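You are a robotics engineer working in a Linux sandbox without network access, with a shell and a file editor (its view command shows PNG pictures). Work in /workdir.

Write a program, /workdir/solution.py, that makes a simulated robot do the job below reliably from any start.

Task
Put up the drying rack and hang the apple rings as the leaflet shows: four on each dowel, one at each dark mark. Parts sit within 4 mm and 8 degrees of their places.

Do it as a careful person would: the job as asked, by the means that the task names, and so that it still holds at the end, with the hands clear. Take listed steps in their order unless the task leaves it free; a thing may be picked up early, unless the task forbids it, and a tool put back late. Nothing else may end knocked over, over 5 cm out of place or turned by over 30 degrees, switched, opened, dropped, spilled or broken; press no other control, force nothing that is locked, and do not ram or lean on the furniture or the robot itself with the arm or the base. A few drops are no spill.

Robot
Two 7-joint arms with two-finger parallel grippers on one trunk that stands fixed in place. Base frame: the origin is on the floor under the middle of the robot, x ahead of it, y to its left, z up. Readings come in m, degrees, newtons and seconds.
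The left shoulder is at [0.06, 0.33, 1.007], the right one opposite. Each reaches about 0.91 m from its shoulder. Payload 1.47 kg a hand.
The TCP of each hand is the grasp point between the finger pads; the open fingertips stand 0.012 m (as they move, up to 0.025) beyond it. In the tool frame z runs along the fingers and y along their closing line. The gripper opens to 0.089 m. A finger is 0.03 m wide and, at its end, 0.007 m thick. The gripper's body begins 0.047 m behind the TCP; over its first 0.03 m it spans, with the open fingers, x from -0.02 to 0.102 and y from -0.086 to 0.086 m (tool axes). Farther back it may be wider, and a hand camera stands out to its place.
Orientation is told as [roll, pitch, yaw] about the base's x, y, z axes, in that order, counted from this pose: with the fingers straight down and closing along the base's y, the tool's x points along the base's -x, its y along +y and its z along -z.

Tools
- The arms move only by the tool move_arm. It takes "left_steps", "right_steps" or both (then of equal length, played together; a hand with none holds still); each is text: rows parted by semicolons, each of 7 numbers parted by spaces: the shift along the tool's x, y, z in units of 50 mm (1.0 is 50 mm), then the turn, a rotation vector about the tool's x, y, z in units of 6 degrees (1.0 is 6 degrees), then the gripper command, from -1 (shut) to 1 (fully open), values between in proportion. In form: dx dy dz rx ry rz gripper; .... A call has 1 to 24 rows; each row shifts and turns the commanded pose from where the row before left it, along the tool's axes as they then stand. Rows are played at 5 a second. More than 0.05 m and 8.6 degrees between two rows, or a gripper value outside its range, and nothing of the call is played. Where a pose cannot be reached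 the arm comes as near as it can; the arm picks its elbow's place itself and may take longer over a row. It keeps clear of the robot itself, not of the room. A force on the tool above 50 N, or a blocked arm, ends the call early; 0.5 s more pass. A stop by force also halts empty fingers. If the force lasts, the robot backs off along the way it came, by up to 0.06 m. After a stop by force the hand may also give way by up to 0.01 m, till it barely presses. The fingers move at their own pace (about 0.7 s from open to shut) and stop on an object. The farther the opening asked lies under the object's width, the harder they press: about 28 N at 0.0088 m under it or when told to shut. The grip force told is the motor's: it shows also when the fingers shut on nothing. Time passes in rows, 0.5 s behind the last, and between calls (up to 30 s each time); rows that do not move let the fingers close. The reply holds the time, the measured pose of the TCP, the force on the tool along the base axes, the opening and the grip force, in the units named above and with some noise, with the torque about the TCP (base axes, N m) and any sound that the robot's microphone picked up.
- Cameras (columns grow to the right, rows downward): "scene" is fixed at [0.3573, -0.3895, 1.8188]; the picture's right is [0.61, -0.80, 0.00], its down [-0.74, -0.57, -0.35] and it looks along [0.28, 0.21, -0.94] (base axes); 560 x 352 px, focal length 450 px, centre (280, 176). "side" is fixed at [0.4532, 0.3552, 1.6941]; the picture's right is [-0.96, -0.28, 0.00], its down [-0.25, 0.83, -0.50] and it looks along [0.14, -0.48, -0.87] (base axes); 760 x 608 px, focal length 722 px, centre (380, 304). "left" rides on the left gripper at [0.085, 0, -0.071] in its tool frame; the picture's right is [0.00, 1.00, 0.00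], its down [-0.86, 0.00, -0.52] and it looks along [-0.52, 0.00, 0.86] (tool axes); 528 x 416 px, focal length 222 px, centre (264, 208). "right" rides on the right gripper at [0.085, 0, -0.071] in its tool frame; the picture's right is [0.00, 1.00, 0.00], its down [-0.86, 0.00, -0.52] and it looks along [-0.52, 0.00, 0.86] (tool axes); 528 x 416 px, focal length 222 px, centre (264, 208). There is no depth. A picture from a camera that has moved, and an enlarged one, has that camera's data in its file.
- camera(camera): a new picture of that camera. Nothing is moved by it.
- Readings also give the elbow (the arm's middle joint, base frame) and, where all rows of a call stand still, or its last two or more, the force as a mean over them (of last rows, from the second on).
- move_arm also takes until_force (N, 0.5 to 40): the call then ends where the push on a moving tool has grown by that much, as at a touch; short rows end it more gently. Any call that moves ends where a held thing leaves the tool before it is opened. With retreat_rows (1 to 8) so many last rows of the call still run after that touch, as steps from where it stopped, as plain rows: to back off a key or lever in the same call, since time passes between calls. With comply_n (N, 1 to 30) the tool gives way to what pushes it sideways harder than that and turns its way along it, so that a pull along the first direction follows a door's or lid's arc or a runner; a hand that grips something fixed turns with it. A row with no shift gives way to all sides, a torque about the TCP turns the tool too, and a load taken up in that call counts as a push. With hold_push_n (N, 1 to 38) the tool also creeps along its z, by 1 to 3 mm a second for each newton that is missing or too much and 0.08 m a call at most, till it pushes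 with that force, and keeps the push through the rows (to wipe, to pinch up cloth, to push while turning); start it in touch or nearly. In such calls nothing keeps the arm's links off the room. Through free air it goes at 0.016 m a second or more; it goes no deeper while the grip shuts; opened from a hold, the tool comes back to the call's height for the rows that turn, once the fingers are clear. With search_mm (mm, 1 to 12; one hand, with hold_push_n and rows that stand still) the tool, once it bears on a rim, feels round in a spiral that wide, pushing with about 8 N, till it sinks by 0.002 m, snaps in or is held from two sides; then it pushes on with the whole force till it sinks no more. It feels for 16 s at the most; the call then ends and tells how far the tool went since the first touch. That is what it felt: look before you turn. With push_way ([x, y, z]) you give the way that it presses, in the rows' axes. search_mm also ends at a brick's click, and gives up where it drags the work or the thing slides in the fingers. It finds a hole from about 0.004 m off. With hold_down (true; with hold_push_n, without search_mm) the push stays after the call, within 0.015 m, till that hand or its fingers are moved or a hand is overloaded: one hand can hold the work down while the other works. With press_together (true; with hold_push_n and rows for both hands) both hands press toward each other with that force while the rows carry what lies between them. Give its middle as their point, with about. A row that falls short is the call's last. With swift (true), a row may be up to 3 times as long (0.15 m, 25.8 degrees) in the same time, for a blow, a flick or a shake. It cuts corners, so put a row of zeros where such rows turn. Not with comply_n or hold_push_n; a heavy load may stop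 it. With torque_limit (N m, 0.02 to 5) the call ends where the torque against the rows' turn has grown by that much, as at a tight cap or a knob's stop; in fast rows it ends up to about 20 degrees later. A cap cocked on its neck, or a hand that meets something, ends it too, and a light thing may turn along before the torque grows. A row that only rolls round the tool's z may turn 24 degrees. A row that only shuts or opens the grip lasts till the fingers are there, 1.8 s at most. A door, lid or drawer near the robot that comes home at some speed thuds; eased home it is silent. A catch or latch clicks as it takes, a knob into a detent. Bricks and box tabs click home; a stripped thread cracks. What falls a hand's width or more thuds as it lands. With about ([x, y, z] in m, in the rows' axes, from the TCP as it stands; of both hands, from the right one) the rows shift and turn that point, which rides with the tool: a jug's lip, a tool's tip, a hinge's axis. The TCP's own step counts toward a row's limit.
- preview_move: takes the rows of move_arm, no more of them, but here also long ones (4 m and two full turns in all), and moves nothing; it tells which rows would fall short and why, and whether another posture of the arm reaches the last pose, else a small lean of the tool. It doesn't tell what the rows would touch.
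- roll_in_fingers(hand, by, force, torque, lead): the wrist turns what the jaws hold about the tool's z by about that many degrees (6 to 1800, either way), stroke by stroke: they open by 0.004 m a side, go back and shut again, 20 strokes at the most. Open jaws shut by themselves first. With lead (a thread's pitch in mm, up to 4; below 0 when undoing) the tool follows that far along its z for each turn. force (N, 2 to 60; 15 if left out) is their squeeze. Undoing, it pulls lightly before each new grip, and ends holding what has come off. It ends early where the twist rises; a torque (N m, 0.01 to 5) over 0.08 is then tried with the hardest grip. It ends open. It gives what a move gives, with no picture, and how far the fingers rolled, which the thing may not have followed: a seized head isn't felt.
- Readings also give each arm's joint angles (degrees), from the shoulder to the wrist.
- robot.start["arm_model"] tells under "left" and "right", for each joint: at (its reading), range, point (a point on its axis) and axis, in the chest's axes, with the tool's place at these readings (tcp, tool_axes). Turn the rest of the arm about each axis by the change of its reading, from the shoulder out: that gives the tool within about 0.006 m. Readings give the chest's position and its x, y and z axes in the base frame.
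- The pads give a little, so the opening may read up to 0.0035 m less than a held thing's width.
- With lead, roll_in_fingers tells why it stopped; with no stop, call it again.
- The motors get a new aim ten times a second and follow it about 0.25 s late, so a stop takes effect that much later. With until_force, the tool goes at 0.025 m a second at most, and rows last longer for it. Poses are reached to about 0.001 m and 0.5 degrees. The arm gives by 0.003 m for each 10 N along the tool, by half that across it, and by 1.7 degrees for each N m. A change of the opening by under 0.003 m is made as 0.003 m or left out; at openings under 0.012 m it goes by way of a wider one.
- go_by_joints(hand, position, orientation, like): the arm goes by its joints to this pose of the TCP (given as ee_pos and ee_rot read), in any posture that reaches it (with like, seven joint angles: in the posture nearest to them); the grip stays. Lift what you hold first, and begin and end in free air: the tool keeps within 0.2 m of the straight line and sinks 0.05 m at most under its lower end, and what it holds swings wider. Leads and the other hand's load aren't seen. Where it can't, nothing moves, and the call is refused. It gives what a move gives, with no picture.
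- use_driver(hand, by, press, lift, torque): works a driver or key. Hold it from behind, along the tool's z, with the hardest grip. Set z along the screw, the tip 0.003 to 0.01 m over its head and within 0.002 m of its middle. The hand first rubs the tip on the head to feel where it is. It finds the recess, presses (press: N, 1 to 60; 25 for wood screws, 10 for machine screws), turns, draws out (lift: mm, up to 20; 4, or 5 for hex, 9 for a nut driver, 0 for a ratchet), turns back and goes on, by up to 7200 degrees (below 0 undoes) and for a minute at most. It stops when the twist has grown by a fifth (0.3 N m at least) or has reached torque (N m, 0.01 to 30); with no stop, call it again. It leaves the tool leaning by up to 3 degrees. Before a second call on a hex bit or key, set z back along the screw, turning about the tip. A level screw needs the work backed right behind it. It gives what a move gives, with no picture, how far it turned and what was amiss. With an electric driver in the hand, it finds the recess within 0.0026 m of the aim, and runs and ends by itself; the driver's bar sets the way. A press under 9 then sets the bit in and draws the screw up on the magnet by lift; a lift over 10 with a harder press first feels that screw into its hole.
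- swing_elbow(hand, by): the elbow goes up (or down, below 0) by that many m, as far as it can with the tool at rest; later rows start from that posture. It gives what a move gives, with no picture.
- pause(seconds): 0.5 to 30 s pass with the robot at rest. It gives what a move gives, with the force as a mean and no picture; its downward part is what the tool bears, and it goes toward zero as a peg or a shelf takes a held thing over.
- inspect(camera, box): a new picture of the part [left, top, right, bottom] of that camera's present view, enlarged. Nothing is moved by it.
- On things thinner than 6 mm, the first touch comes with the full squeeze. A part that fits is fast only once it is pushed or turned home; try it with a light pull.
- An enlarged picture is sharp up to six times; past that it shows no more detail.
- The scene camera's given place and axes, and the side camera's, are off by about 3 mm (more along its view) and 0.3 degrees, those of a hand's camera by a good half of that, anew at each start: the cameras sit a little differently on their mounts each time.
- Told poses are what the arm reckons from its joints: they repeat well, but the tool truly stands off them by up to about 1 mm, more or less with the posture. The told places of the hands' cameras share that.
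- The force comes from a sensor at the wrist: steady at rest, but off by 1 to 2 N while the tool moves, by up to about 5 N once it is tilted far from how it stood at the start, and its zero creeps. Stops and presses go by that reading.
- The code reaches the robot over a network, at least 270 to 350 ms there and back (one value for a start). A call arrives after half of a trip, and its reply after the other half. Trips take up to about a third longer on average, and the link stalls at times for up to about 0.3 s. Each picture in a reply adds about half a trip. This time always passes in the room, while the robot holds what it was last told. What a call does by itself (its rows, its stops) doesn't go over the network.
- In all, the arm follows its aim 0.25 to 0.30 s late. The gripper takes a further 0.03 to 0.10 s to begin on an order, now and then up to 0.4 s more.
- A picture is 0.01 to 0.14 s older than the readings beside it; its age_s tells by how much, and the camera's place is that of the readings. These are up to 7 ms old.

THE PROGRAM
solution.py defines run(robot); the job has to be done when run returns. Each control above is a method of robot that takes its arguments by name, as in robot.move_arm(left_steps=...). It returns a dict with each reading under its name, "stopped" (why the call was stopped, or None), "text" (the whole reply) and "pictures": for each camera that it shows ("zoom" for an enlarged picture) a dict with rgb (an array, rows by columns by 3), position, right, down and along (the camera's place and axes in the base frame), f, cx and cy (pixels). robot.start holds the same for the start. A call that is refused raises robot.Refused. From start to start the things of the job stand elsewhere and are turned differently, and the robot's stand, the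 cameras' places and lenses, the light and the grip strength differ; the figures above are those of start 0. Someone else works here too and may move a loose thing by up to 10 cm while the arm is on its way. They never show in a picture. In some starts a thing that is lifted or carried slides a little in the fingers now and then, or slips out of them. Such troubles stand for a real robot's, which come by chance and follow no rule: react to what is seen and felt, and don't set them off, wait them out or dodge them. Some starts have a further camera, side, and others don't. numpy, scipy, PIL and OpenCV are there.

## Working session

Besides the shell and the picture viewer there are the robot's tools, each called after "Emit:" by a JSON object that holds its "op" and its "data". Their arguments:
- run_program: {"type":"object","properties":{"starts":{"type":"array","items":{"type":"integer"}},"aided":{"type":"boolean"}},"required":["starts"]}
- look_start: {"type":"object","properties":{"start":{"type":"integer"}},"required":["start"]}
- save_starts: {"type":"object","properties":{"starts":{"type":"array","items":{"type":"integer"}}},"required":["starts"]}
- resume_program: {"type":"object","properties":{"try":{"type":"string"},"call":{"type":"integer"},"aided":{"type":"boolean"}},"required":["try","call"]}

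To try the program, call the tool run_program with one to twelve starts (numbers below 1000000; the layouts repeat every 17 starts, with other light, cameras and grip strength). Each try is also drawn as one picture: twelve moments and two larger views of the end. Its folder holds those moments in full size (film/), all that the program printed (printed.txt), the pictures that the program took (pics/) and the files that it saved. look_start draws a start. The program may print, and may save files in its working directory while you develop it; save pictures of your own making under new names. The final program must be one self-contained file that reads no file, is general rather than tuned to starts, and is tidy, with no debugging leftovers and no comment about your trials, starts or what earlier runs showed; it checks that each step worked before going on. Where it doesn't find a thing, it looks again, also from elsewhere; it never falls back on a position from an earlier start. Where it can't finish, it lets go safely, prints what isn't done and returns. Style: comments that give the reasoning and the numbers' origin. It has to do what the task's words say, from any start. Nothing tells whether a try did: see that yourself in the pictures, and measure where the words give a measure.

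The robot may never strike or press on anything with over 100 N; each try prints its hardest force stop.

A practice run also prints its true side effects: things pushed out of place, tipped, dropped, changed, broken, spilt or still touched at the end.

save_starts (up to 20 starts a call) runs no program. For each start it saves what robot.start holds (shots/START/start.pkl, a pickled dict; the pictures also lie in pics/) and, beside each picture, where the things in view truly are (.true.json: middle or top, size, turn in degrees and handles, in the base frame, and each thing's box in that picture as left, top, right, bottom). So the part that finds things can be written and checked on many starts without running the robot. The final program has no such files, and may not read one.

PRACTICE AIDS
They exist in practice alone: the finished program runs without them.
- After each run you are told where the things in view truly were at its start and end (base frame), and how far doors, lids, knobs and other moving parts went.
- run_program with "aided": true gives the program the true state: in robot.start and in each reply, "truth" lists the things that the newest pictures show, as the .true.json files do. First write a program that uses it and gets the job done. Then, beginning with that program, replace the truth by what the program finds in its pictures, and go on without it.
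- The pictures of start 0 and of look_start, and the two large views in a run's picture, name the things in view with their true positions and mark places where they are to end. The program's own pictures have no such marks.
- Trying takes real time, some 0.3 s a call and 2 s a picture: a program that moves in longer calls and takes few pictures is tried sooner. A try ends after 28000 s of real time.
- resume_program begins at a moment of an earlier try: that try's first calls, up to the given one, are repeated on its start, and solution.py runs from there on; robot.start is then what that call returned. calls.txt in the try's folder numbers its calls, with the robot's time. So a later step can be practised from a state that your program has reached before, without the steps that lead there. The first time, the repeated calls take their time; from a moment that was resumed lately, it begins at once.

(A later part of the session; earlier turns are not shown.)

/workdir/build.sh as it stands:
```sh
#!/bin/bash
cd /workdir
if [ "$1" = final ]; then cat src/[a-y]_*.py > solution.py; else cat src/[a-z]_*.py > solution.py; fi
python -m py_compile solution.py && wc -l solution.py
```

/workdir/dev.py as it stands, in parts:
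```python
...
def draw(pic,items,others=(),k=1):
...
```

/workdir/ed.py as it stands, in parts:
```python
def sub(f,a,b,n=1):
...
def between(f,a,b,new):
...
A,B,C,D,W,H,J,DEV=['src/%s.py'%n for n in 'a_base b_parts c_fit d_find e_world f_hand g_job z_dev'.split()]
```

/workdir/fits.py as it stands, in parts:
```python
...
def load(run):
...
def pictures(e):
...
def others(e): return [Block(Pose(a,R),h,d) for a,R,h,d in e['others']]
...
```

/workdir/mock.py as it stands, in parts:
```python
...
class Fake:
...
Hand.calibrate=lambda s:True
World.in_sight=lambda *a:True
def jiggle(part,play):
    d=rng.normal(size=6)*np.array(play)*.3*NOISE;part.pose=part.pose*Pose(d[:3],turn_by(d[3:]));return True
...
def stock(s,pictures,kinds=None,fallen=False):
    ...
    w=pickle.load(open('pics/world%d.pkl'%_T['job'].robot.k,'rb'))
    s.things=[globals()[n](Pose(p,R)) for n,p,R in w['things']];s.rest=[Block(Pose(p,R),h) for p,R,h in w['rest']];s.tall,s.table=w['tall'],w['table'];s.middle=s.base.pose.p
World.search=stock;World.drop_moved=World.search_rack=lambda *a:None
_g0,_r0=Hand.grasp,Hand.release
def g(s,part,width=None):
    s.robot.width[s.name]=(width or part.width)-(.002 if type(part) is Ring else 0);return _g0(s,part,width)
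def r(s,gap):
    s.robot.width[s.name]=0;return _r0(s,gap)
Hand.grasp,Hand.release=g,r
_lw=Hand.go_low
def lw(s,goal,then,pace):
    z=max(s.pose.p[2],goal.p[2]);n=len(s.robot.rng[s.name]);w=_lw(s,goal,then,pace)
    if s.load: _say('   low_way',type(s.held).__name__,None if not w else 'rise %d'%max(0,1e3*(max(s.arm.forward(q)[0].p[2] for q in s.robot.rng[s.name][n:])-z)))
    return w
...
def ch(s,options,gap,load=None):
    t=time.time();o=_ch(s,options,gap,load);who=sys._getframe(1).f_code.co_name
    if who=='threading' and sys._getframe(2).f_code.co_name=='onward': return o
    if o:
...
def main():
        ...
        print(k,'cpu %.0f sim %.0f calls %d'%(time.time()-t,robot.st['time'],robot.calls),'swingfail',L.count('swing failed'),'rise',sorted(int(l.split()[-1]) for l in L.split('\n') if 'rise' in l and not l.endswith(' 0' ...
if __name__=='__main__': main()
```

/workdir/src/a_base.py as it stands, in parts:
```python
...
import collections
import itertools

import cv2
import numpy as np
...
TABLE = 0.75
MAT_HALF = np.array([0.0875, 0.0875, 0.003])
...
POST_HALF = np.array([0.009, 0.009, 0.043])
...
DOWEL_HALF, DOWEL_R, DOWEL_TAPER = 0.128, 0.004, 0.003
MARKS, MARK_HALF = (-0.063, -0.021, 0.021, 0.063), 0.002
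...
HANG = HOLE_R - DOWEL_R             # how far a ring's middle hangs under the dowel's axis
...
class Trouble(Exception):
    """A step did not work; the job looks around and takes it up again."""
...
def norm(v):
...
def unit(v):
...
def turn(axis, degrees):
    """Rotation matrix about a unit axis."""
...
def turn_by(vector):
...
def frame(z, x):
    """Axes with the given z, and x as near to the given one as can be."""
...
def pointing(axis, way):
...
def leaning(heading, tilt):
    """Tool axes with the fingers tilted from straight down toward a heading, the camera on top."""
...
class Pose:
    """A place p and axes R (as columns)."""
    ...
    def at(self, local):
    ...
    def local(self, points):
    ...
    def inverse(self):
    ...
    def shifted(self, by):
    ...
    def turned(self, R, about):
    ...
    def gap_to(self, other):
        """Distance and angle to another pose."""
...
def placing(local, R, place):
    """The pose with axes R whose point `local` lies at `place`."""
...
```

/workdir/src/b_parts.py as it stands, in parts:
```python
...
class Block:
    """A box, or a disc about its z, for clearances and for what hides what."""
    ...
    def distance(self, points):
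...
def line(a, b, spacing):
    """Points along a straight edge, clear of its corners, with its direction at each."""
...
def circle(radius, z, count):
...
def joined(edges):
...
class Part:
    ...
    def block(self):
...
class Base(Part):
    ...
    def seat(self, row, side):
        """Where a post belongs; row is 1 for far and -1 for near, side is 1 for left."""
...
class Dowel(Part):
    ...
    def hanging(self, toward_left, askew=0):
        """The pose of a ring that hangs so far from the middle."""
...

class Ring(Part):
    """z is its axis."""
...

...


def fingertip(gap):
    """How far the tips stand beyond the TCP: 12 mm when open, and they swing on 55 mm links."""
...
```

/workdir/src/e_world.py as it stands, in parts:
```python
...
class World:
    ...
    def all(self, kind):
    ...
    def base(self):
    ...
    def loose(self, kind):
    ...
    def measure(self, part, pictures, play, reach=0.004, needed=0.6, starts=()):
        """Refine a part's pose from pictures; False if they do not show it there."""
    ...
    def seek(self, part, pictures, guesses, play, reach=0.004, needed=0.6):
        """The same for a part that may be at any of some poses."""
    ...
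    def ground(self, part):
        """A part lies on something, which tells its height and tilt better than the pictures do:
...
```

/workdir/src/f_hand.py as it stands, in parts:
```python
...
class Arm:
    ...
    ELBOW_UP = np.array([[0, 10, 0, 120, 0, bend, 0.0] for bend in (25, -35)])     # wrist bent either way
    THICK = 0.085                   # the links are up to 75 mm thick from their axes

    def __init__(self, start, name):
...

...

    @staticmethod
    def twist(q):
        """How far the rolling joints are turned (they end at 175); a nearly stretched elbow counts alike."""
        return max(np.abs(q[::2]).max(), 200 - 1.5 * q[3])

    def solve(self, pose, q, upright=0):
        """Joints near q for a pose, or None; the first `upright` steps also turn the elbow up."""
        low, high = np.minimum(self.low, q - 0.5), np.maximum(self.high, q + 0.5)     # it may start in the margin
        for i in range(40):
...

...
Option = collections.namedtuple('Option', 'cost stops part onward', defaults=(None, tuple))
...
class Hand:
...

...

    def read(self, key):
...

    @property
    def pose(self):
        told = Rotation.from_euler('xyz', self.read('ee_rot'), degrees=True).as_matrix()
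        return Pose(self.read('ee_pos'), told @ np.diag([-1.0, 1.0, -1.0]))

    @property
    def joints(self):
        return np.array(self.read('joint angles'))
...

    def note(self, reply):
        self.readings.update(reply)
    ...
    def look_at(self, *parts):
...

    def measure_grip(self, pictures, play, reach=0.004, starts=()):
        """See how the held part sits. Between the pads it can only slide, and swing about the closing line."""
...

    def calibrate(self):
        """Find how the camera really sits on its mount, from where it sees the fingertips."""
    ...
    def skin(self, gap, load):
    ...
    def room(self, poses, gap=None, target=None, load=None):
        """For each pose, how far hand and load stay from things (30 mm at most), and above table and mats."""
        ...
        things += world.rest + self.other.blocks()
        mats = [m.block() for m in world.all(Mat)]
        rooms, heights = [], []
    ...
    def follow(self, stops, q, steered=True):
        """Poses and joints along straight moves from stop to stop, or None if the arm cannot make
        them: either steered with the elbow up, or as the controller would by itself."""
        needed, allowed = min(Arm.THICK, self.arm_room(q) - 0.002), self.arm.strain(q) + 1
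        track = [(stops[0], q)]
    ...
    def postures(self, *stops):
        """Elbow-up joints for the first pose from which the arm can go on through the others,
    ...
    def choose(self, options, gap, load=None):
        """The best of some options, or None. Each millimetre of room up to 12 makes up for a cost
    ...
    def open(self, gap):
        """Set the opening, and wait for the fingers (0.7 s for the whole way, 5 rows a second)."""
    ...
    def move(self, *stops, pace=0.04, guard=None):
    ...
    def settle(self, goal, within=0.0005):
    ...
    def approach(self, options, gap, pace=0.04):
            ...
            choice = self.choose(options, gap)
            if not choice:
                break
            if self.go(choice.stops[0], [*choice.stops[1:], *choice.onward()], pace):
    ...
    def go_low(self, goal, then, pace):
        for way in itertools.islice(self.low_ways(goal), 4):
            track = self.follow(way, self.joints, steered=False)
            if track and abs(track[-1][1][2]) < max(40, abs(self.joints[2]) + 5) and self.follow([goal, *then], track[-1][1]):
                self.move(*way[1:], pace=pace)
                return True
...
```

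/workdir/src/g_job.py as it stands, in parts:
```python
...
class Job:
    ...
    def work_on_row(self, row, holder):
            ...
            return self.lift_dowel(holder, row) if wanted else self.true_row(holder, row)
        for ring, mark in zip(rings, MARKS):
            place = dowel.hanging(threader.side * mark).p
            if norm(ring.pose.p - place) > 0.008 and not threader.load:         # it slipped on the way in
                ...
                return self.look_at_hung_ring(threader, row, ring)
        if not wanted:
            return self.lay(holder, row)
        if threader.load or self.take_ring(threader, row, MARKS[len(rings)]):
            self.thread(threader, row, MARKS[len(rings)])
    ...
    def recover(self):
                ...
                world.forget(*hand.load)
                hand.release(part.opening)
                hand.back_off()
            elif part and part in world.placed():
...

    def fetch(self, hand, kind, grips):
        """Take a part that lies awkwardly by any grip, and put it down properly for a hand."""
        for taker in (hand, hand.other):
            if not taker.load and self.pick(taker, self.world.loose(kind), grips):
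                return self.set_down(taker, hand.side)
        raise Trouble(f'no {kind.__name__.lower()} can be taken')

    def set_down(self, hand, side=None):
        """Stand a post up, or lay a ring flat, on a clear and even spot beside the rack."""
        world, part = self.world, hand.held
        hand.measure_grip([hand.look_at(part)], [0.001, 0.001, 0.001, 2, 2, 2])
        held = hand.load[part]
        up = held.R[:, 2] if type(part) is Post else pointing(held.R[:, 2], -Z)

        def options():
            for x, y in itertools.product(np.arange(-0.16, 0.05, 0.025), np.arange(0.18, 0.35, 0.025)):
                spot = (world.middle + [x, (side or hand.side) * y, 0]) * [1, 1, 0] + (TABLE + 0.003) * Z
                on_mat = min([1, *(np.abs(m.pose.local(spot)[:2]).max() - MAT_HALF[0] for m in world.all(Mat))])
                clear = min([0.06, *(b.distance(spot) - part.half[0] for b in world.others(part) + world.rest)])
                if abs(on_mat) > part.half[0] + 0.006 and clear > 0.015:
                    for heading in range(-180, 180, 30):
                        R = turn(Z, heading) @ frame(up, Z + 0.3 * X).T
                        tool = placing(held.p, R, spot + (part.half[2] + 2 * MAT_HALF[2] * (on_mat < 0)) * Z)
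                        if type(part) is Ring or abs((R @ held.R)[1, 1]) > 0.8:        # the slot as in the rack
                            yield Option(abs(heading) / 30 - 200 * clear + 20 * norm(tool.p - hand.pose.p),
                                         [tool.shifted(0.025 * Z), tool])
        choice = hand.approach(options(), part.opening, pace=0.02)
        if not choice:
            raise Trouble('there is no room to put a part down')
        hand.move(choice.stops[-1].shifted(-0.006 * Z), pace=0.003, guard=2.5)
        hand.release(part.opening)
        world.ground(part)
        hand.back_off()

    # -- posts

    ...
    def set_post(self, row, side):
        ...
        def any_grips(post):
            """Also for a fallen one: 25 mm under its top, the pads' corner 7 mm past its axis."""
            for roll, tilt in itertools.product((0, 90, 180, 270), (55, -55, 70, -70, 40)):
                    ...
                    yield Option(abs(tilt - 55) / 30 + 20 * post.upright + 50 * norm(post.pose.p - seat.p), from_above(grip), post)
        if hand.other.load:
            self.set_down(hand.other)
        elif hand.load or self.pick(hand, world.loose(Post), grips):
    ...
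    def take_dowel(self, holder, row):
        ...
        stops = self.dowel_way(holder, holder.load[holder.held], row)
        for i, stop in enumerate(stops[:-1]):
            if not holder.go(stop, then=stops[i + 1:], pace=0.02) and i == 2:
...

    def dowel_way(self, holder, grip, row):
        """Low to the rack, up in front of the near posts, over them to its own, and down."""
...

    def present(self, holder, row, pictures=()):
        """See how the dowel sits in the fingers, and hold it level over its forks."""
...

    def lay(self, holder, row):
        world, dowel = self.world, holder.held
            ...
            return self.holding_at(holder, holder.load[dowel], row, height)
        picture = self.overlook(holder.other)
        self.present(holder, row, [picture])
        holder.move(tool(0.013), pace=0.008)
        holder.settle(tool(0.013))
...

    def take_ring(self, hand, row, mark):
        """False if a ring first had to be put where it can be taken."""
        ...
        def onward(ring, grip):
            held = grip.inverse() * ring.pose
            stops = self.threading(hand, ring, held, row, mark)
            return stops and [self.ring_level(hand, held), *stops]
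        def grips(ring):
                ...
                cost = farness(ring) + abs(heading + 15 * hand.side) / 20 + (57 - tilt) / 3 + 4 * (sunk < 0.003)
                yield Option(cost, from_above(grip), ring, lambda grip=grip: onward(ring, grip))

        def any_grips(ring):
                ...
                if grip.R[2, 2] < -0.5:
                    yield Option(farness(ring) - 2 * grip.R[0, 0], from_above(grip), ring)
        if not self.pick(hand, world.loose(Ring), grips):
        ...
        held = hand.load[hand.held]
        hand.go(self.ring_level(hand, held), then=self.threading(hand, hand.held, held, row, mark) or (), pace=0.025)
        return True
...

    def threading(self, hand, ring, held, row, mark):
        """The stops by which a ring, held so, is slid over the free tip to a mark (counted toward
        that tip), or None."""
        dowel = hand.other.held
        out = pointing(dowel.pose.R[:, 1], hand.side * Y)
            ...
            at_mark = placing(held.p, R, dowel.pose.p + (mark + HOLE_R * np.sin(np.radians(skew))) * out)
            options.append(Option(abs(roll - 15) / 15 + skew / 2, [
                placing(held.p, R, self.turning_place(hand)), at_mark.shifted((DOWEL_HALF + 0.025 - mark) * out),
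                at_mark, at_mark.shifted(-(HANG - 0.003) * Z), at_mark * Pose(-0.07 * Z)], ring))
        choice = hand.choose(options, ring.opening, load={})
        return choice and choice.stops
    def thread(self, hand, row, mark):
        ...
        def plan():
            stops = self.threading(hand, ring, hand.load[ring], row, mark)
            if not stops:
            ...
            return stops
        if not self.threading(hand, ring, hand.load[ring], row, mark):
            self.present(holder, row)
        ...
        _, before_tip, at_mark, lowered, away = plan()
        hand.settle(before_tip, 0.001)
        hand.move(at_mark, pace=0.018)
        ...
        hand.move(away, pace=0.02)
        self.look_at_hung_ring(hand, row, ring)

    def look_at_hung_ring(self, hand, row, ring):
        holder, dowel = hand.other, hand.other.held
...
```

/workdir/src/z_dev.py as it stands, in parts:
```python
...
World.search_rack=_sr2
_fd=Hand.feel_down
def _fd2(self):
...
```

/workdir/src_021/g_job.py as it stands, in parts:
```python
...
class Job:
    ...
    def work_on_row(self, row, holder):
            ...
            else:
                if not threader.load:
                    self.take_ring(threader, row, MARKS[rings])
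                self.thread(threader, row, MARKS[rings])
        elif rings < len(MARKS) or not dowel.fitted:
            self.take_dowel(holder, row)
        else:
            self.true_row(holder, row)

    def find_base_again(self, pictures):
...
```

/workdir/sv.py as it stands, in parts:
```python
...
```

View /workdir/pics/f.png

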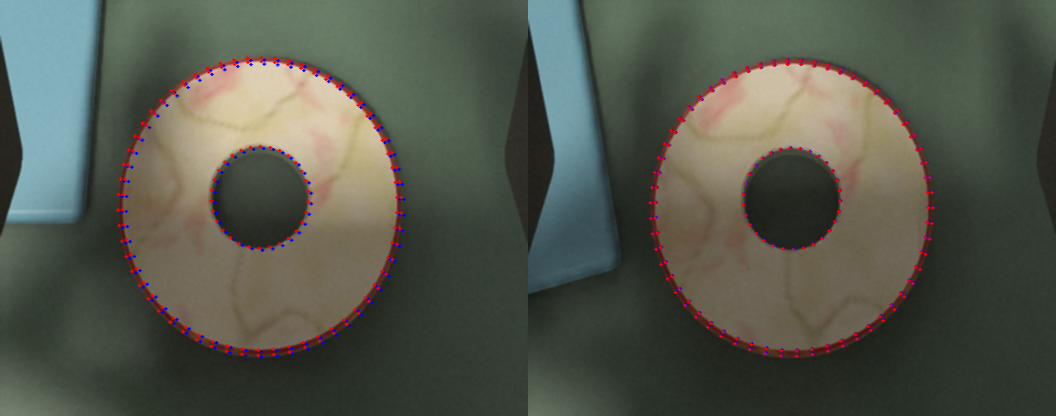

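```bash
cd /workdir && python - <<'E'
import pickle,glob,numpy as np
for f in sorted(glob.glob('runs/028_*/stock.pkl')):
    S=pickle.load(open(f,'rb'))
    if len(S)<3: continue
    s=S[-1];T={tuple(t['centre']):t for q in S for t in q['truth'] if 'blue' in t['name']}
    print(f[9:16],[(p.round(3).tolist()[:2],round(np.degrees(np.arctan2(R[1,0],R[0,0]))%90,1)) for n,p,R,c in s['things'] if n=='Mat'],[(t['centre'][:2],t['yaw']%90,t['size']) for t in T.values()][:2])
E
grep "thing Mat" runs/028_start62/log.txt | head -3; cat s2.py
```

```text
start57 [([0.71, 0.126], np.float64(85.9)), ([0.709, -0.405], np.float64(18.0))] [([0.712, 0.126], 86.0, [0.175, 0.175, 0.006]), ([0.711, -0.405], 18.0, [0.175, 0.175, 0.006])]
start58 [([0.694, -0.436], np.float64(4.5)), ([0.704, 0.1], np.float64(5.4))] [([0.705, 0.099], 5.0, [0.175, 0.175, 0.006]), ([0.693, -0.437], 5.0, [0.175, 0.175, 0.006])]
start61 [([0.708, 0.1], np.float64(87.5)), ([0.691, -0.448], np.float64(87.5))] [([0.708, 0.1], 87.0, [0.175, 0.175, 0.006]), ([0.692, -0.447], 87.0, [0.175, 0.175, 0.006])]
start62 [([0.717, -0.3], np.float64(0.1)), ([0.701, 0.21], np.float64(86.0))] [([0.717, -0.3], 0.0, [0.175, 0.175, 0.006]), ([0.701, 0.211], 86.0, [0.175, 0.175, 0.006])]
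start64 [([0.715, -0.299], np.float64(0.2)), ([0.708, 0.216], np.float64(74.4))] [([0.717, -0.3], 0.0, [0.175, 0.175, 0.006]), ([0.709, 0.217], 74.0, [0.175, 0.175, 0.006])]
start66 [([0.704, -0.405], np.float64(81.4)), ([0.693, 0.12], np.float64(89.5))] [([0.704, -0.404], 82.0, [0.175, 0.175, 0.006]), ([0.694, 0.121], 89.0, [0.175, 0.175, 0.006])]
  230     thing Mat old [700.9 210.5 753.0] z [0.0 0.0 1.0] err [-16.1 510.5 0.0] -90.0 0
  242     thing Mat old [700.9 210.5 753.0] z [0.0 0.0 1.0] err [-16.1 510.5 0.0] -90.0 0
  265     thing Mat old [700.9 210.5 753.0] z [0.0 0.0 1.0] err [-16.1 510.5 0.0] -90.0 0
from sv import *
NAME={Base:'rack base',Mat:'blue',Post:'forked',Dowel:'wooden dowel',Ring:'apple'}
E={}
for k in map(int,sys.argv[1:]):
    P,T=survey(k);w=World();t0=time.time();w.search(P[:2],[Base]);b0=w.base and w.base.pose.p;w.drop_moved(P);w.search(P);n0=list(w.things);w.drop_moved(P);bad=[('DROP',type(x).__name__,x.pose.p,[fit(x,[q],x.play,.005,w.others(x))[1:] for q in P if norm(q.eye-x.pose.p)<.43]) for x in n0 if x not in w.things];w.things=n0
    for p in w.things:
        kind=type(p);q=p.pose;t=min([t for t in T if NAME[kind] in t['name']],key=lambda t:norm(t['centre']-q.p));m=90 if kind==Mat else 180
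        dy=(heading_of(q.R[:,0])-t['yaw']-90+m/2)%m-m/2 if kind!=Ring else np.degrees(np.arccos(min(1,abs(q.R[2,2]))))-t['tilt']
        e=np.r_[1e3*(q.p-t['centre']),dy];E.setdefault(kind.__name__,[]).append(e)
        E.setdefault('sup'+kind.__name__,[]).append([fit(p,P,p.play,.005,w.others(p))[1]])
        if kind==Post:
            f=[fit(Post(g),P,p.play,.005,w.others(p))[1] for g in p.twins()];E.setdefault('margin',[]).append([f[0],f[0]-f[1]])
        if norm(e[:3])>3.5 or abs(dy)>(6 if kind==Post else 3): bad.append((kind.__name__,e.round(1).tolist(),t['tilt']))
    print(k,'%.0fs'%(time.time()-t0),'base first',b0 is not None,'missing',[x.__name__ for x in w.missing()],len(w.rest),bad)
    np.save('pics/tall%d.npy'%k,w.tall);pickle.dump(dict(things=[(type(p).__name__,p.pose.p,p.pose.R) for p in w.things],rest=[(b.pose.p,b.pose.R,b.half) for b in w.rest],tall=w.tall,table=w.table),open('pics/world%d.pkl'%k,'wb'))
for n,e in E.items(): print(n,'mean',np.mean(e,0),'sd',np.std(e,0),'max',np.abs(e).max(0),'min',np.min(e,0))
```

```bash
cd /workdir && cp -r src src_028 && cat ed.py && python - <<'E'
from ed import *
# ---- tip
sub(B,'''class Ring(Part):''','''class Tip(Part):
    """A dowel's end face and the chamfer round it, seen end-on; z points out of the dowel."""

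    def edges(self, eye):
        return joined([circle(DOWEL_END_R, 0, 24), circle(DOWEL_R, -DOWEL_TAPER, 12)])


class Ring(Part):''') if 'class Ring(Part):' in open(B).read() else print('noB')
E
grep -n "DOWEL_HALF, DOWEL_R, DOWEL_TAPER" src/*.py; grep -n "class Ring" src/*.py
```

```text
def sub(f,a,b,n=1):
    s=open(f).read();assert s.count(a)>=1,(f,a);assert n!=1 or s.count(a)==1,(f,a,s.count(a));open(f,'w').write(s.replace(a,b))
def between(f,a,b,new):
    s=open(f).read();assert s.count(a)==1,(f,a,s.count(a));i=s.index(a);j=s.index(b,i);open(f,'w').write(s[:i]+new+s[j:])
A,B,C,D,W,H,J,DEV=['src/%s.py'%n for n in 'a_base b_parts c_fit d_find e_world f_hand g_job z_dev'.split()]
src/a_base.py:26:DOWEL_HALF, DOWEL_R, DOWEL_TAPER = 0.128, 0.004, 0.003
src/b_parts.py:233:class Ring(Part):
```

```bash
cd /workdir && diff -r src src_028; grep -n "0.0025" src/b_parts.py
```

```text
diff -r src/b_parts.py src_028/b_parts.py
226,232d225
< class Tip(Part):
<     """A dowel's end face and the chamfer round it, seen end-on; z points out of the dowel."""
< 
<     def edges(self, eye):
<         return joined([circle(DOWEL_END_R, 0, 24), circle(DOWEL_R, -DOWEL_TAPER, 12)])
< 
< 
222:            found.append(([s * DOWEL_HALF * Y + 0.0025 * out], [np.cross(Y, out)]))
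```

```bash
cd /workdir && python - <<'E'
from ed import *
sub(A,'DOWEL_HALF, DOWEL_R, DOWEL_TAPER = 0.128, 0.004, 0.003','DOWEL_HALF, DOWEL_R, DOWEL_TAPER, DOWEL_END_R = 0.128, 0.004, 0.003, 0.0025')
sub(B,'0.0025 * out]','DOWEL_END_R * out]')
# ---- hand
sub(H,"    THICK = 0.085                   # the links are up to 75 mm thick from their axes\n","")
sub(H,"    def note(self, reply):",'''    @property
    def girth(self):
        """The links are up to 75 mm thick from their axes. The empty hand plans with 10 mm to spare,
        so that its plan still holds when a part sits a little otherwise than foreseen."""
        return 0.075 if self.load else 0.085

    def note(self, reply):''')
sub(H,'Arm.THICK','self.girth',n=0)
sub(H,"mats = [m.block() for m in world.all(Mat)]","mats = [Block(m.pose, MAT_HALF + [0.003, 0.003, 0]) for m in world.all(Mat)]     # their edges are known to 2 mm")
between(H,"            track = self.follow(way, self.joints, steered=False)\n            if track and abs(","                self.move(*way[1:]",'''            track = self.follow(way, self.joints, steered=False)
            if track and self.arm.is_tame([q for _, q in track]) and self.follow([goal, *then], track[-1][1]):
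''')
sub(H,"    def solve(self, pose, q, upright=0):",'''    @staticmethod
    def is_tame(joints):
        """Whether the elbow stays up along a track. Where joints race, the arm passes near a
        singular posture, and which way the controller leaves that cannot be foretold."""
        elbow = np.abs(np.array(joints)[:, 2])
        return elbow.max() < max(30, elbow[0] + 5) and np.abs(np.diff(joints, axis=0)).max() < 18

    def solve(self, pose, q, upright=0):''')
# ---- job
between(J,"        for ring, mark in zip(rings, MARKS):\n            place = dowel.hanging","        if not wanted:",'''        if not threader.load:
            self.hold_level(holder, row)
            for ring, mark in zip(rings, MARKS):
                place = dowel.hanging(threader.side * mark).p
                if norm(ring.pose.p - place) > 0.008:       # it slipped on the way in
                    self.move_hung_ring(threader, dowel, ring, place)
                    return self.look_at_hung_ring(threader, ring)
''')
between(J,"    def fetch(self, hand, kind, grips):","        if not choice:\n            raise Trouble('there is no room",'''    def fetch(self, hand, kind, grips):
        """Take a part that lies awkwardly, and put it down properly for a hand. `grips(part)` gives
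        costs and poses of the tool."""
        def onward(taker, part, grip):
            held = grip.inverse() * part.pose
            choice = taker.choose(self.spots(part, held, hand.side), part.opening, {part: held})
            return choice and [grip.shifted(0.06 * Z), *choice.stops]

        def options(taker, part):
            return [Option(cost, from_above(grip), part, partial(onward, taker, part, grip)) for cost, grip in grips(part)]
        for taker in (hand, hand.other):
            if not taker.load and self.pick(taker, self.world.loose(kind), partial(options, taker)):
                return self.set_down(taker, hand.side)
        raise Trouble(f'no {kind.__name__.lower()} can be taken')

    def spots(self, part, held, side):
        """Ways to stand a post up, or lay a ring flat, on a clear and even spot beside the rack."""
        world = self.world
        up = held.R[:, 2] if type(part) is Post else pointing(held.R[:, 2], -Z)
        turns = [turn(Z, heading) @ frame(up, Z + 0.3 * X).T for heading in range(-180, 180, 30)]
        turns = [R for R in turns if type(part) is Ring or abs((R @ held.R)[1, 1]) > 0.8]      # the slot as in the rack
        for x, y in itertools.product(np.arange(-0.16, 0.05, 0.025), np.arange(0.18, 0.35, 0.025)):
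            spot = (world.middle + [x, side * y, 0]) * [1, 1, 0] + (TABLE + 0.003) * Z
            on_mat = min([1, *(np.abs(m.pose.local(spot)[:2]).max() - MAT_HALF[0] for m in world.all(Mat))])
            clear = min([0.06, *(b.distance(spot) - part.half[0] for b in world.others(part) + world.rest)])
            if abs(on_mat) > part.half[0] + 0.006 and clear > 0.015:
                for R in turns:
                    tool = placing(held.p, R, spot + (part.half[2] + 2 * MAT_HALF[2] * (on_mat < 0)) * Z)
                    yield Option(20 * norm(spot - part.pose.p) - 200 * clear - 3 * R[0, 0], [tool.shifted(0.025 * Z), tool])

    def set_down(self, hand, side=None):
        part = hand.held
        hand.measure_grip([hand.look_at(part)], [0.001, 0.001, 0.001, 2, 2, 2])
        choice = hand.approach(self.spots(part, hand.load[part], side or hand.side), part.opening, pace=0.02)
''')
sub(J,"        hand.release(part.opening)\n        world.ground(part)","        hand.release(part.opening)\n        self.world.ground(part)")
between(J,'            """Also for a fallen one','        if hand.other.load:\n            self.set_down(hand.other)','''            """Also for a fallen one: 30 mm under its top, the pads' corner 7 mm past its axis. At these
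            tilts the camera clears the table both while the post lies and when it stands."""
            for roll, tilt in itertools.product((0, 90, 180, 270), (70, 77, -40, -50, 35)):
                R = post.pose.R @ leaning(roll, tilt)
                across = post.pose.R @ turn(Z, roll) @ X * np.sign(tilt)
                grip = placing([0.015 * np.sign(R[:, 0] @ across), 0, fingertip(post.width)], R,
                               post.pose.at((POST_HALF[2] - 0.03) * Z) + 0.007 * across)
                if R[2, 2] < -0.5:
                    yield 20 * post.upright + 50 * norm(post.pose.p - seat.p) - 3 * R[0, 0], grip
''')
sub(J,"yield Option(farness(ring) - 2 * grip.R[0, 0], from_above(grip), ring)","yield farness(ring) - 2 * grip.R[0, 0], grip")
between(J,"        for i, stop in enumerate(stops[:-1]):","    def dowel_way",'''        for i in (0, 1):
            holder.go(stops[i], then=stops[i + 1:], pace=0.02)
        self.hold_level(holder, row)
        self.measure_dowel(holder)

''')
between(J,"    def present(self, holder, row, pictures=()):","    def lay(",'''    def hold_level(self, holder, row):
        """Bring the held dowel to where it is threaded: level, over its forks."""
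        dowel = holder.held
        station, laid = (self.holding_at(holder, holder.load[dowel], row, height) for height in (self.RAISED, 0))
        ends = [[0, s * DOWEL_HALF, 0] for s in SIDES]
        off = norm(dowel.pose.at(ends) - (station * holder.load[dowel]).at(ends)).max()
        if off > 0.02:
            holder.travel(station, then=[laid], pace=0.02)
        elif off > 0.0015:
            holder.move(station, pace=0.004)

    def measure_dowel(self, holder, *pictures):
        """See how the dowel sits in the fingers. The holder's camera lies in the plane in which it
        can swing, so once rings hide the marks, a picture from elsewhere is needed too."""
        dowel, pads = holder.held, holder.pose.at(self.PAD_CORNER)
        swung = [dowel.pose.turned(turn(holder.pose.R[:, 1], a), pads) for a in (-4, -2, 2, 4) if pictures]
        lengthwise = 0.003 * (len(holder.load) == 1)        # only the marks tell that
        if not holder.measure_grip([holder.look_at(dowel), *pictures], [0.003, lengthwise, 0.003, 1.5, 0, 1.5], 0.006, swung):
            raise Trouble('the dowel sits badly in the fingers')

    def sight_tip(self, holder, picture):
        """Find the dowel's free tip through a ring's hole, and swing the dowel's pose to match."""
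        dowel, pads = holder.held, holder.pose.at(self.PAD_CORNER)
        out = pointing(dowel.pose.R[:, 1], -holder.side * Y)
        tip = Tip(Pose(dowel.pose.p + DOWEL_HALF * out, frame(out, Z)))
        starts = [tip.pose * Pose([x, y, 0]) for x, y in itertools.product(np.arange(-0.004, 0.0041, 0.002), repeat=2)]
        pose, support, _ = best_fit(tip, [picture], [0.004, 0.004, 0, 0, 0, 0], 0.002, (), starts)
        if support > 0.6:
            swing = np.cross(unit(tip.pose.p - pads), unit(pose.p - pads))
            holder.regrip(dowel.pose.turned(turn_by(np.degrees(swing)), pads))
        return support > 0.6

''')
sub(J,'''        picture = self.overlook(holder.other)
        self.present(holder, row, [picture])
''','''        self.hold_level(holder, row)
        self.measure_dowel(holder, self.overlook(holder.other))
''')
between(J,"            options.append(Option(abs(roll - 15) / 15","        choice = hand.choose(options",'''            sighting = placing(held.p + 0.025 * unit(held.p - hand.mount.p), R, dowel.pose.p + DOWEL_HALF * out)
            options.append(Option(abs(roll - 15) / 15 + skew / 2, [
                placing(held.p, R, self.turning_place(hand)), sighting, at_mark.shifted((DOWEL_HALF + 0.02 - mark) * out),
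                at_mark, at_mark.shifted(-(HANG - 0.003) * Z), at_mark * Pose(-0.07 * Z)], ring))
''')
sub(J,'''that tip), or None."""
        dowel = hand.other.held''','''that tip), or None. At the second stop the camera sees the tip through the ring's hole."""
        dowel = hand.other.held''')
between(J,"        if not self.threading(hand, ring, hand.load[ring], row, mark):","        hand.settle(before_tip",'''
        def sight():
            stops = plan()
            if hand.pose.gap_to(stops[1])[1] > 30:
                hand.go(stops[0], then=stops[1:], pace=0.025)
            hand.travel(stops[1], then=stops[2:], pace=0.02)
            picture = hand.look_at(ring)
            if not hand.measure_grip([picture], [0.002, 0.002, 0.00015, 5, 5, 0]):
                raise Trouble('the ring sits badly in the fingers')
            return self.sight_tip(holder, picture)
        if not sight():
            self.measure_dowel(holder, self.overlook(hand))
            self.hold_level(holder, row)
            sight()
        before_tip, at_mark, lowered, away = plan()[2:]
''')
sub(J,"        self.look_at_hung_ring(hand, row, ring)\n\n    def look_at_hung_ring(self, hand, row, ring):","        self.look_at_hung_ring(hand, ring)\n\n    def look_at_hung_ring(self, hand, ring):")
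sub(J,"        self.present(holder, row, [picture])","        self.measure_dowel(holder, picture)")
sub(J,"self.threading(hand, ring, held, row, mark)","self.threading(hand, ring, held, mark)")
sub(J,"self.threading(hand, hand.held, held, row, mark)","self.threading(hand, hand.held, held, mark)")
sub(J,"def threading(self, hand, ring, held, row, mark)","def threading(self, hand, ring, held, mark)")
sub(J,"self.threading(hand, ring, hand.load[ring], row, mark)","self.threading(hand, ring, hand.load[ring], mark)")
sub(J,"self.take_ring(threader, row, MARKS","self.take_ring(threader, MARKS")
sub(J,"def take_ring(self, hand, row, mark)","def take_ring(self, hand, mark)")
sub(J,"lambda grip=grip: onward(ring, grip))","partial(onward, ring, grip))")
sub(A,"import itertools\n","import itertools\nfrom functools import partial\n")
between(H,"    def measure_grip(self","    def calibrate",'''    def regrip(self, pose):
        """The held part turns out to lie at a pose; what rides on it goes along."""
        change = pose * self.held.pose.inverse()
        for part in self.load:
            part.pose = change * part.pose
            self.load[part] = self.pose.inverse() * part.pose

    def measure_grip(self, pictures, play, reach=0.004, starts=()):
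        """See how the held part sits. Between the pads it can only slide, and swing about the closing line."""
        world, part, tool = self.world, self.held, self.pose
        before = part.pose
        if not world.measure(part, pictures, play, reach, starts=starts):
            pads, slides = tool.at(fingertip(self.gap) * Z), (0, -0.004, 0.004, -0.008, 0.008)
            slid = [before.turned(turn(tool.R[:, 1], a), pads).shifted(tool.R @ [x, 0, z])
                    for a, x, z in itertools.product(range(-15, 16, 3), slides, slides)]
            if not world.seek(part, pictures, slid, play, reach, needed=0.7):
                return False
        found, part.pose = part.pose, before
        self.regrip(found)
        return True

''')
sub(DEV,"_fd=Hand.feel_down",'''_bf=best_fit
def best_fit(part,pictures,*a):
    r=_bf(part,pictures,*a)
    if type(part) is Tip:
        _say('  m%d'%_T['n'],'tip %.2f'%r[1],r[2],'moved',_mm(r[0].p-part.pose.p))
        _T['log'].append(dict(n=_T['n'],who='tip',kind='Tip',before=(part.pose.p,part.pose.R),after=(r[0].p,r[0].R),support=r[1],others=[],pics=[_strip(p) for p in pictures]));_T['n']+=1
    return r
_fd=Hand.feel_down''')
sub('mock.py',"World.in_sight=lambda *a:True","World.in_sight=lambda *a:True\nJob.sight_tip=lambda *a:True")
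E
./build.sh && cat dev.py && cat > t1.py <<'E'
from fits import *
ims=[]
for run in sys.argv[1:]:
    L=load(run)
    for i,e in enumerate(L[:-1]):
        if e['who']=='thread' and L[i+1]['kind']=='Dowel':
            d=Pose(*L[i+1]['before']);P=pictures(e)[0];out=pointing(d.R[:,1],P.eye-d.p)
            tip=Tip(Pose(d.p+DOWEL_HALF*out,frame(out,Z)))
            starts = [tip.pose * Pose([x, y, 0]) for x, y in itertools.product(np.arange(-0.004, 0.0041, 0.002), repeat=2)]
            F=sorted([fit(tip,[P],[0.004, 0.004, 0, 0, 0, 0], 0.002, (), s) for s in starts],key=lambda f:-f[1])
            pose,s,c=F[0];s2=max([f[1] for f in F if norm(f[0].p-pose.p)>.001]+[0])
            print(run,i,'%.2f second %.2f'%(s,s2),c,((pose.p-tip.pose.p)*1e3).round(1))
            if len(ims)<24:
                im=np.array(draw(P,[(tip,tip.pose,(0,0,255)),(tip,pose,(255,0,0))],()));u=P.pixel(tip.pose.p).astype(int);ims.append(cv2.resize(im[max(0,u[1]-60):u[1]+60,u[0]-60:u[0]+60],(220,220)))
sheet(ims,6,'pics/f.png',1)
E
python t1.py 028_start59 028_start60 028_start63 028_start65 028_start58
```

```text
2202 solution.py
import json,glob,pickle,sys,time
from PIL import Image
exec(''.join(open(f).read() for f in sorted(glob.glob('/workdir/src/[a-e]_*.py'))))
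from tools import sheet
def raw(p):
    d=json.load(open(p.replace('.png','.json')));d['rgb']=np.array(Image.open(p).convert('RGB'));return d
def toolpose(d):
    s,c=np.array([.52,.86])/np.hypot(.52,.86);al,dn=np.array(d['along']),np.array(d['down'])
    R=frame(c*al-s*dn,-s*al-c*dn);return Pose(np.array(d['position'])-R@[.085,0,-.071],R)
def draw(pic,items,others=(),k=1):
    im=np.clip(pic.rgb,0,255).astype(np.uint8)
    if k!=1: im=cv2.resize(im,None,fx=k,fy=k,interpolation=cv2.INTER_CUBIC)
    for part,pose,col in items:
        P,N=pic.outline(part,pose,others)
        for u in (pic.pixel(P)+.5)*k-.5: cv2.circle(im,tuple(int(v) for v in u*16),16,col,-1,cv2.LINE_AA,4)
    return im
np.set_printoptions(precision=2,suppress=True,linewidth=160)
028_start59 19 0.60 second 0.41 36 [-0.2 -0.   0.2]
028_start59 24 0.46 second 0.35 36 [2.8 0.2 2.5]
028_start59 29 0.74 second 0.44 36 [-1.4 -0.1 -0. ]
028_start59 34 0.82 second 0.46 36 [0.2 0.  0.2]
028_start59 54 0.76 second 0.38 36 [-2.6 -0.2 -0.3]
028_start59 59 0.72 second 0.34 36 [-1.4 -0.1  1.9]
028_start59 64 0.76 second 0.32 36 [-0.6 -0.   1.4]
028_start59 69 0.81 second 0.33 36 [-0.4 -0.   1.6]
028_start60 19 0.75 second 0.54 36 [0.2 0.  2.5]
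028_start60 24 0.76 second 0.33 36 [ 0.  -0.   0.5]
028_start60 29 0.76 second 0.61 36 [ 0.6  0.  -0.2]
028_start60 34 0.78 second 0.48 36 [-0.  -0.   0.6]
028_start60 54 0.80 second 0.38 36 [ 0.8  0.  -0.2]
028_start60 59 0.83 second 0.41 36 [-0.1 -0.  -0.2]
028_start60 64 0.70 second 0.42 36 [-0.1 -0.  -2.7]
028_start60 69 0.74 second 0.48 36 [-0.8 -0.  -0.1]
028_start63 19 0.80 second 0.41 36 [-1.2  0.2 -0.3]
028_start63 24 0.85 second 0.46 36 [ 0.  -0.   0.2]
028_start63 29 0.74 second 0.37 36 [ 0.2 -0.   0.1]
028_start63 34 0.77 second 0.36 36 [-0.2  0.   0.2]
028_start63 66 0.71 second 0.25 36 [ 0.5 -0.1  0.3]
028_start63 71 0.72 second 0.36 36 [ 0.7 -0.1 -0.3]
028_start63 76 0.65 second 0.37 36 [ 0.3 -0.1 -1. ]
028_start63 81 0.74 second 0.40 36 [-0.5  0.1  0.2]
028_start65 19 0.71 second 0.38 36 [-1.1 -0.   0.3]
028_start65 24 0.76 second 0.26 36 [-0.1  0.   0.5]
028_start65 29 0.72 second 0.43 36 [ 1.   0.  -1.5]
028_start65 34 0.78 second 0.42 36 [0.2 0.  0.2]
028_start65 60 0.61 second 0.25 36 [1.9 0.  2.3]
028_start65 65 0.74 second 0.25 36 [0.4 0.  0.6]
028_start65 70 0.76 second 0.33 36 [ 0.2 -0.  -1.3]
028_start65 75 0.75 second 0.44 36 [-0.4 -0.   0.5]
028_start58 19 0.75 second 0.44 36 [0.9 0.  1.7]
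028_start58 24 0.84 second 0.31 36 [-0.   0.   0.3]
028_start58 29 0.70 second 0.42 36 [1.1 0.  0.4]
028_start58 34 0.68 second 0.45 36 [ 0.1  0.  -0.1]
```

View /workdir/pics/f.png

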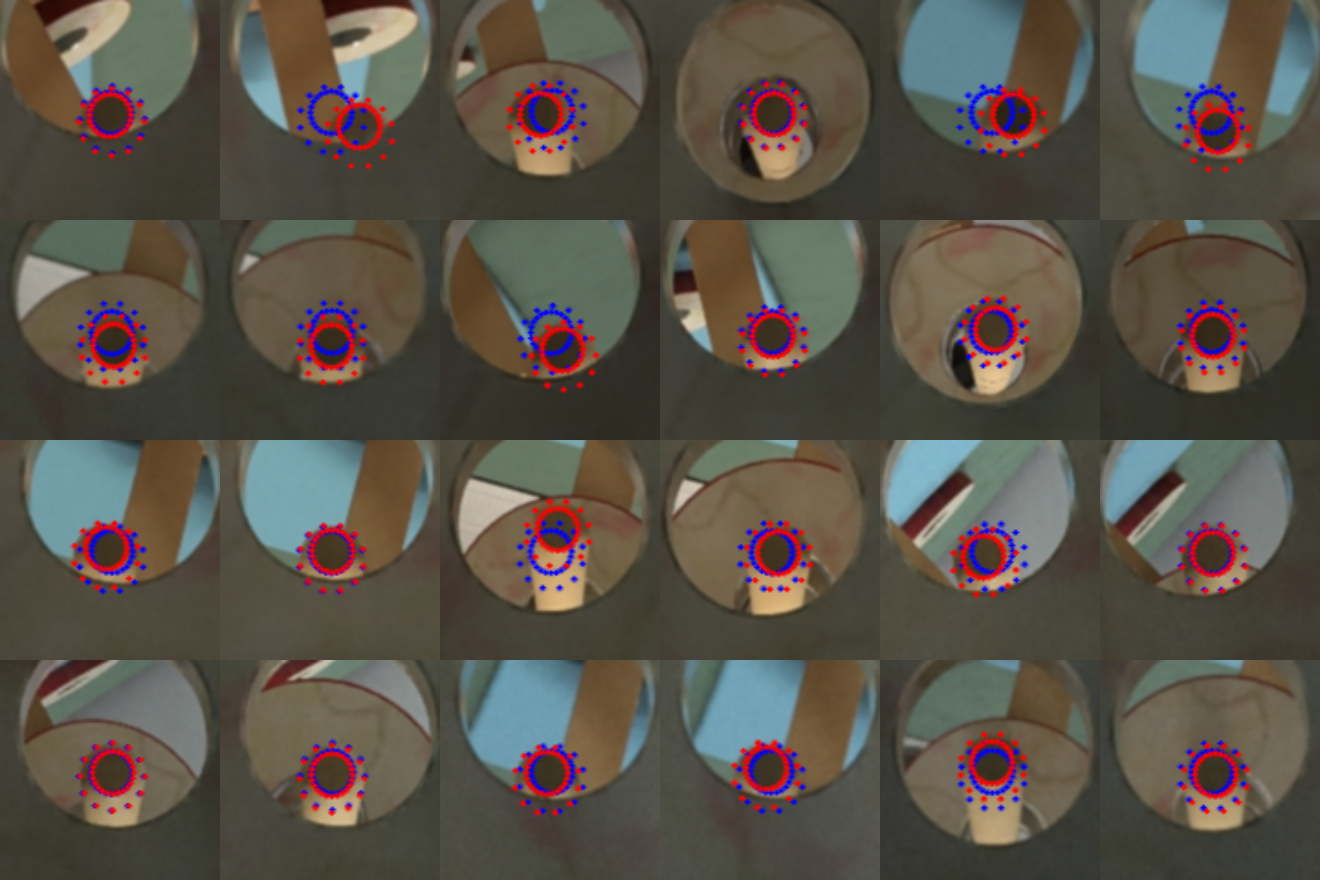

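```bash
cd /workdir && cat mockall.sh && python - <<'E'
from ed import *
sub('mock.py',"s.middle=s.base.pose.p\n","""s.middle=s.base.pose.p
    if os.environ.get('FALL'):
        g=np.random.default_rng(_T['job'].robot.k+100*int(os.environ['FALL']))
        for side in SIDES:
            p=sorted(s.all(Post),key=lambda p:-side*p.pose.p[1])[g.integers(2)];p0=p.pose.p
            for _ in range(200):
                a=g.uniform(-180,180);R=turn(Z,a)@turn(Y,90)@turn(Z,90*g.integers(2));p.pose=Pose(np.r_[p0[:2]+g.normal(size=2)*.015+.05*R[:2,2],.759],R);P=p.block().skin(.005)
                if P[:,0].min()>.495 and min(b.distance(P).min() for b in s.others(p)+s.rest+[m.block() for m in s.all(Mat)])>.003: break
            else: p.pose=Pose(p0)
            _say('FELL',side,_mm(p.pose.p),round(a))
        _T['job'].work_on_row=lambda *a:setattr(_T['job'],'checked',True)
""")
sub('mock.py',"    if who=='threading' and","    if who=='onward': return o\n    if who=='threading' and")
E
(timeout 550 python mock.py 6 7 > pics/m_a.txt 2>&1 &) ; FALL=1 timeout 550 python mock.py 0 1 2 3 4 5 2>&1 | cut -c1-330; cat pics/m_a.txt
```

```text
#!/bin/bash
cd /workdir; (timeout 550 python -u ${M:-mock.py} 0 1 2 3 4 5 6 7 8 > pics/m_a.txt 2>&1 & timeout 550 python -u ${M:-mock.py} 9 10 11 12 13 14 15 16 > pics/m_b.txt 2>&1; wait); cat pics/m_a.txt pics/m_b.txt | cut -c1-200 | grep -v "^  " | grep .
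0 cpu 7 sim 227 calls 101 swingfail 1 rise [] noway 0 MOCK 0 elb [366, 381] fetch 2 ok ne: the far dowel is not in its forks; the near dowel is not in its forks
1 cpu 11 sim 382 calls 142 swingfail 0 rise [] noway 0 MOCK 0 elb [339, 337] fetch 8 ok TROUBLE no post can be taken @ attempt step set_post fetch TROUBLE no post can be taken @ attempt step set_post fetch TROUBLE no post can be taken @ attempt step set_post fetch
2 cpu 13 sim 232 calls 105 swingfail 1 rise [15] noway 0 MOCK 5 elb [337, 360] fetch 2 ok ne: the far dowel is not in its forks; the near dowel is not in its forks
3 cpu 7 sim 229 calls 103 swingfail 0 rise [15] noway 0 MOCK 0 elb [344, 353] fetch 2 ok ne: the far dowel is not in its forks; the near dowel is not in its forks
4 cpu 15 sim 378 calls 141 swingfail 0 rise [] noway 0 MOCK 0 elb [339, 333] fetch 8 ok TROUBLE no post can be taken @ attempt step set_post fetch TROUBLE no post can be taken @ attempt step set_post fetch TROUBLE no post can be taken @ attempt step set_post fetch
5 cpu 12 sim 278 calls 117 swingfail 0 rise [15] noway 0 MOCK 0 elb [341, 406] fetch 2 ok ne: the far dowel is not in its forks; the near dowel is not in its forks
6 cpu 29 sim 588 calls 274 swingfail 0 rise [] noway 0 MOCK 0 elb [347, 452] fetch 0 ok
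7 cpu 32 sim 585 calls 273 swingfail 0 rise [] noway 0 MOCK 0 elb [353, 479] fetch 0 ok
```

```bash
cd /workdir && grep -h "FELL" pics/mock{0,1,2,3,4,5}.txt; grep MOCK pics/mock2.txt | head -3; cat > d5.py <<'E'
import sys;K=int(sys.argv[1]);sys.argv=['x']
exec(open('mock.py').read().replace("if __name__=='__main__': main()",""))
_f=Job.fetch
def f(self,hand,kind,grips):
    s=hand
    for part in self.world.loose(kind):
        print(part.pose.p,part.pose.R[:,2].round(2))
        for c,g in grips(part):
            a,b=s.room(from_above(g),part.opening,part)
            held=g.inverse()*part.pose;ch=s.choose(self.spots(part,held,hand.side),part.opening,{part:held})
            print('z',g.R[:,2].round(2),'x',g.R[:,0].round(2),a.min().round(4),b.min().round(4),len(s.postures(*from_above(g))),ch and (ch.stops[1].p.round(2),ch.stops[1].R[:,2].round(2),len(s.postures(*from_above(g),g.shifted(.06*Z),*ch.stops))))
    try: _f(self,hand,kind,grips)
    except Trouble: sys.exit()
Job.fetch=f
import io,contextlib
b=io.StringIO()
with contextlib.redirect_stdout(b):
    try: _run(Fake(K))
    except SystemExit: pass
print('\n'.join([l for l in b.getvalue().split('\n') if l[:1] in 'z[' and l][-14:]))
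E
FALL=1 python d5.py 1; FALL=1 python d5.py 4
```

```text
    8 FELL 1 [573.3 51.8 759.0] -81
    8 FELL -1 [540.3 -285.0 759.0] 132
    9 FELL 1 [570.9 108.6 759.0] -51
    9 FELL -1 [593.5 -290.9 759.0] -55
    9 FELL 1 [566.5 261.4 759.0] 67
    9 FELL -1 [518.0 -237.2 759.0] 101
    8 FELL 1 [588.5 101.1 759.0] 86
    8 FELL -1 [540.4 -348.0 759.0] -140
    9 FELL 1 [617.6 124.0 759.0] -45
    9 FELL -1 [588.1 -208.4 759.0] 52
    9 FELL 1 [577.4 156.8 759.0] -37
    9 FELL -1 [545.2 -427.0 759.0] -108
  115 MOCK: out of reach right [ 0.60296853 -0.26644477  0.83717904] [ -7.  73.  14.  32.  13. 120.  34.]
  115 MOCK: out of reach right [ 0.60849708 -0.26963668  0.84253573] [ -7.  73.  14.  32.  13. 120.  34.]
  117 MOCK: out of reach right [ 0.60849708 -0.26963668  0.84253573] [ -7.  73.  14.  32.  13. 120.  34.]
z [-0.13  0.75 -0.64] x [ 0.11 -0.63 -0.77] 0.0009 0.0269 0 (array([0.57, 0.24, 0.81]), array([-0.38, -0.66, -0.64]), 0)
z [ 0.1  -0.56 -0.82] x [ 0.14 -0.81  0.57] 0.0188 0.039 1 (array([0.55, 0.24, 0.82]), array([ 0.29, -0.5 , -0.82]), 1)
[0.5708556  0.10859214 0.759     ] [ 0.63 -0.77  0.  ]
z [-0.49  0.59 -0.64] x [-0.41  0.5   0.77] 0.0043 0.0022 0 (array([0.57, 0.14, 0.82]), array([-0.32, -0.56, -0.77]), 0)
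z [-0.41  0.5  -0.77] x [-0.49  0.59  0.64] 0.0096 0.0022 0 (array([0.57, 0.14, 0.81]), array([-0.38, -0.66, -0.64]), 0)
z [-0.22  0.26 -0.94] x [ 0.6  -0.73 -0.34] 0.0193 0.0022 1 (array([0.55, 0.11, 0.8 ]), array([ 0.47,  0.81, -0.34]), 1)
z [-0.14  0.17 -0.97] x [ 0.62 -0.75 -0.22] 0.0228 0.0022 1 (array([0.75, 0.27, 0.81]), array([ 0.49, -0.84, -0.22]), 1)
z [-0.52  0.63 -0.57] x [ 0.36 -0.44 -0.82] -0.0083 -0.0144 0 (array([0.55, 0.14, 0.82]), array([ 0.29, -0.5 , -0.82]), 0)
[ 0.59347007 -0.29089367  0.759     ] [ 0.57 -0.82  0.  ]
z [-0.2   0.28 -0.94] x [ 0.54 -0.77 -0.34] -0.0 0.0022 1 (array([ 0.54, -0.27,  0.8 ]), array([ 0.81, -0.47, -0.34]), 1)
z [-0.13  0.18 -0.97] x [ 0.56 -0.8  -0.22] 0.0006 0.0022 1 (array([ 0.67, -0.37,  0.81]), array([ 0.84,  0.49, -0.22]), 0)
z [-0.47  0.67 -0.57] x [ 0.33 -0.47 -0.82] -0.0033 -0.0144 1 (array([ 0.54, -0.34,  0.82]), array([ 0.57, -0.  , -0.82]), 1)
z [-0.44  0.63 -0.64] x [-0.37  0.53  0.77] -0.0031 0.0022 1 (array([ 0.58, -0.34,  0.82]), array([-0.64, -0.  , -0.77]), 1)
z [-0.37  0.53 -0.77] x [-0.44  0.63  0.64] -0.0016 0.0022 1 (array([ 0.58, -0.3 ,  0.81]), array([-0.66,  0.38, -0.64]), 1)
z [ 0.22  0.73 -0.64] x [-0.19 -0.62 -0.77] 0.0 0.0269 0 (array([0.57, 0.27, 0.81]), array([-0.38, -0.66, -0.64]), 0)
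z [-0.17 -0.55 -0.82] x [-0.24 -0.78  0.57] 0.03 0.039 0 (array([0.55, 0.27, 0.82]), array([ 0.29, -0.5 , -0.82]), 0)
[ 0.5881448  -0.20835594  0.759     ] [0.61 0.79 0.  ]
z [-0.21 -0.27 -0.94] x [ 0.58  0.74 -0.34] 0.0163 -0.0022 0 (array([0.54, 0.24, 0.8 ]), array([ 0.81,  0.47, -0.34]), 0)
z [-0.14 -0.18 -0.97] x [ 0.6   0.77 -0.22] 0.0193 -0.0022 0 (array([0.67, 0.24, 0.81]), array([ 0.84,  0.49, -0.22]), 0)
z [-0.5  -0.65 -0.57] x [ 0.35  0.45 -0.82] -0.0083 -0.0144 0 (array([0.54, 0.25, 0.82]), array([ 0.57,  0.  , -0.82]), 0)
z [-0.47 -0.61 -0.64] x [-0.39 -0.51  0.77] 0.0021 -0.0022 0 (array([0.58, 0.25, 0.82]), array([-0.64, -0.  , -0.77]), 0)
z [-0.39 -0.51 -0.77] x [-0.47 -0.61  0.64] 0.0066 -0.0022 0 (array([0.58, 0.26, 0.81]), array([-0.66, -0.38, -0.64]), 0)
[ 0.5881448  -0.20835594  0.759     ] [0.61 0.79 0.  ]
z [-0.21 -0.27 -0.94] x [ 0.58  0.74 -0.34] 0.0163 -0.0022 1 (array([ 0.54, -0.22,  0.8 ]), array([ 0.81, -0.47, -0.34]), 1)
z [-0.14 -0.18 -0.97] x [ 0.6   0.77 -0.22] 0.0193 -0.0022 1 (array([ 0.72, -0.37,  0.81]), array([ 0.84,  0.49, -0.22]), 1)
z [-0.5  -0.65 -0.57] x [ 0.35  0.45 -0.82] -0.0083 -0.0144 0 (array([ 0.54, -0.23,  0.82]), array([ 0.57,  0.  , -0.82]), 0)
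z [-0.47 -0.61 -0.64] x [-0.39 -0.51  0.77] 0.0021 -0.0022 0 (array([ 0.58, -0.23,  0.82]), array([-0.64, -0.  , -0.77]), 0)
z [-0.39 -0.51 -0.77] x [-0.47 -0.61  0.64] 0.0066 -0.0022 1 (array([ 0.58, -0.24,  0.81]), array([-0.66,  0.38, -0.64]), 1)
```

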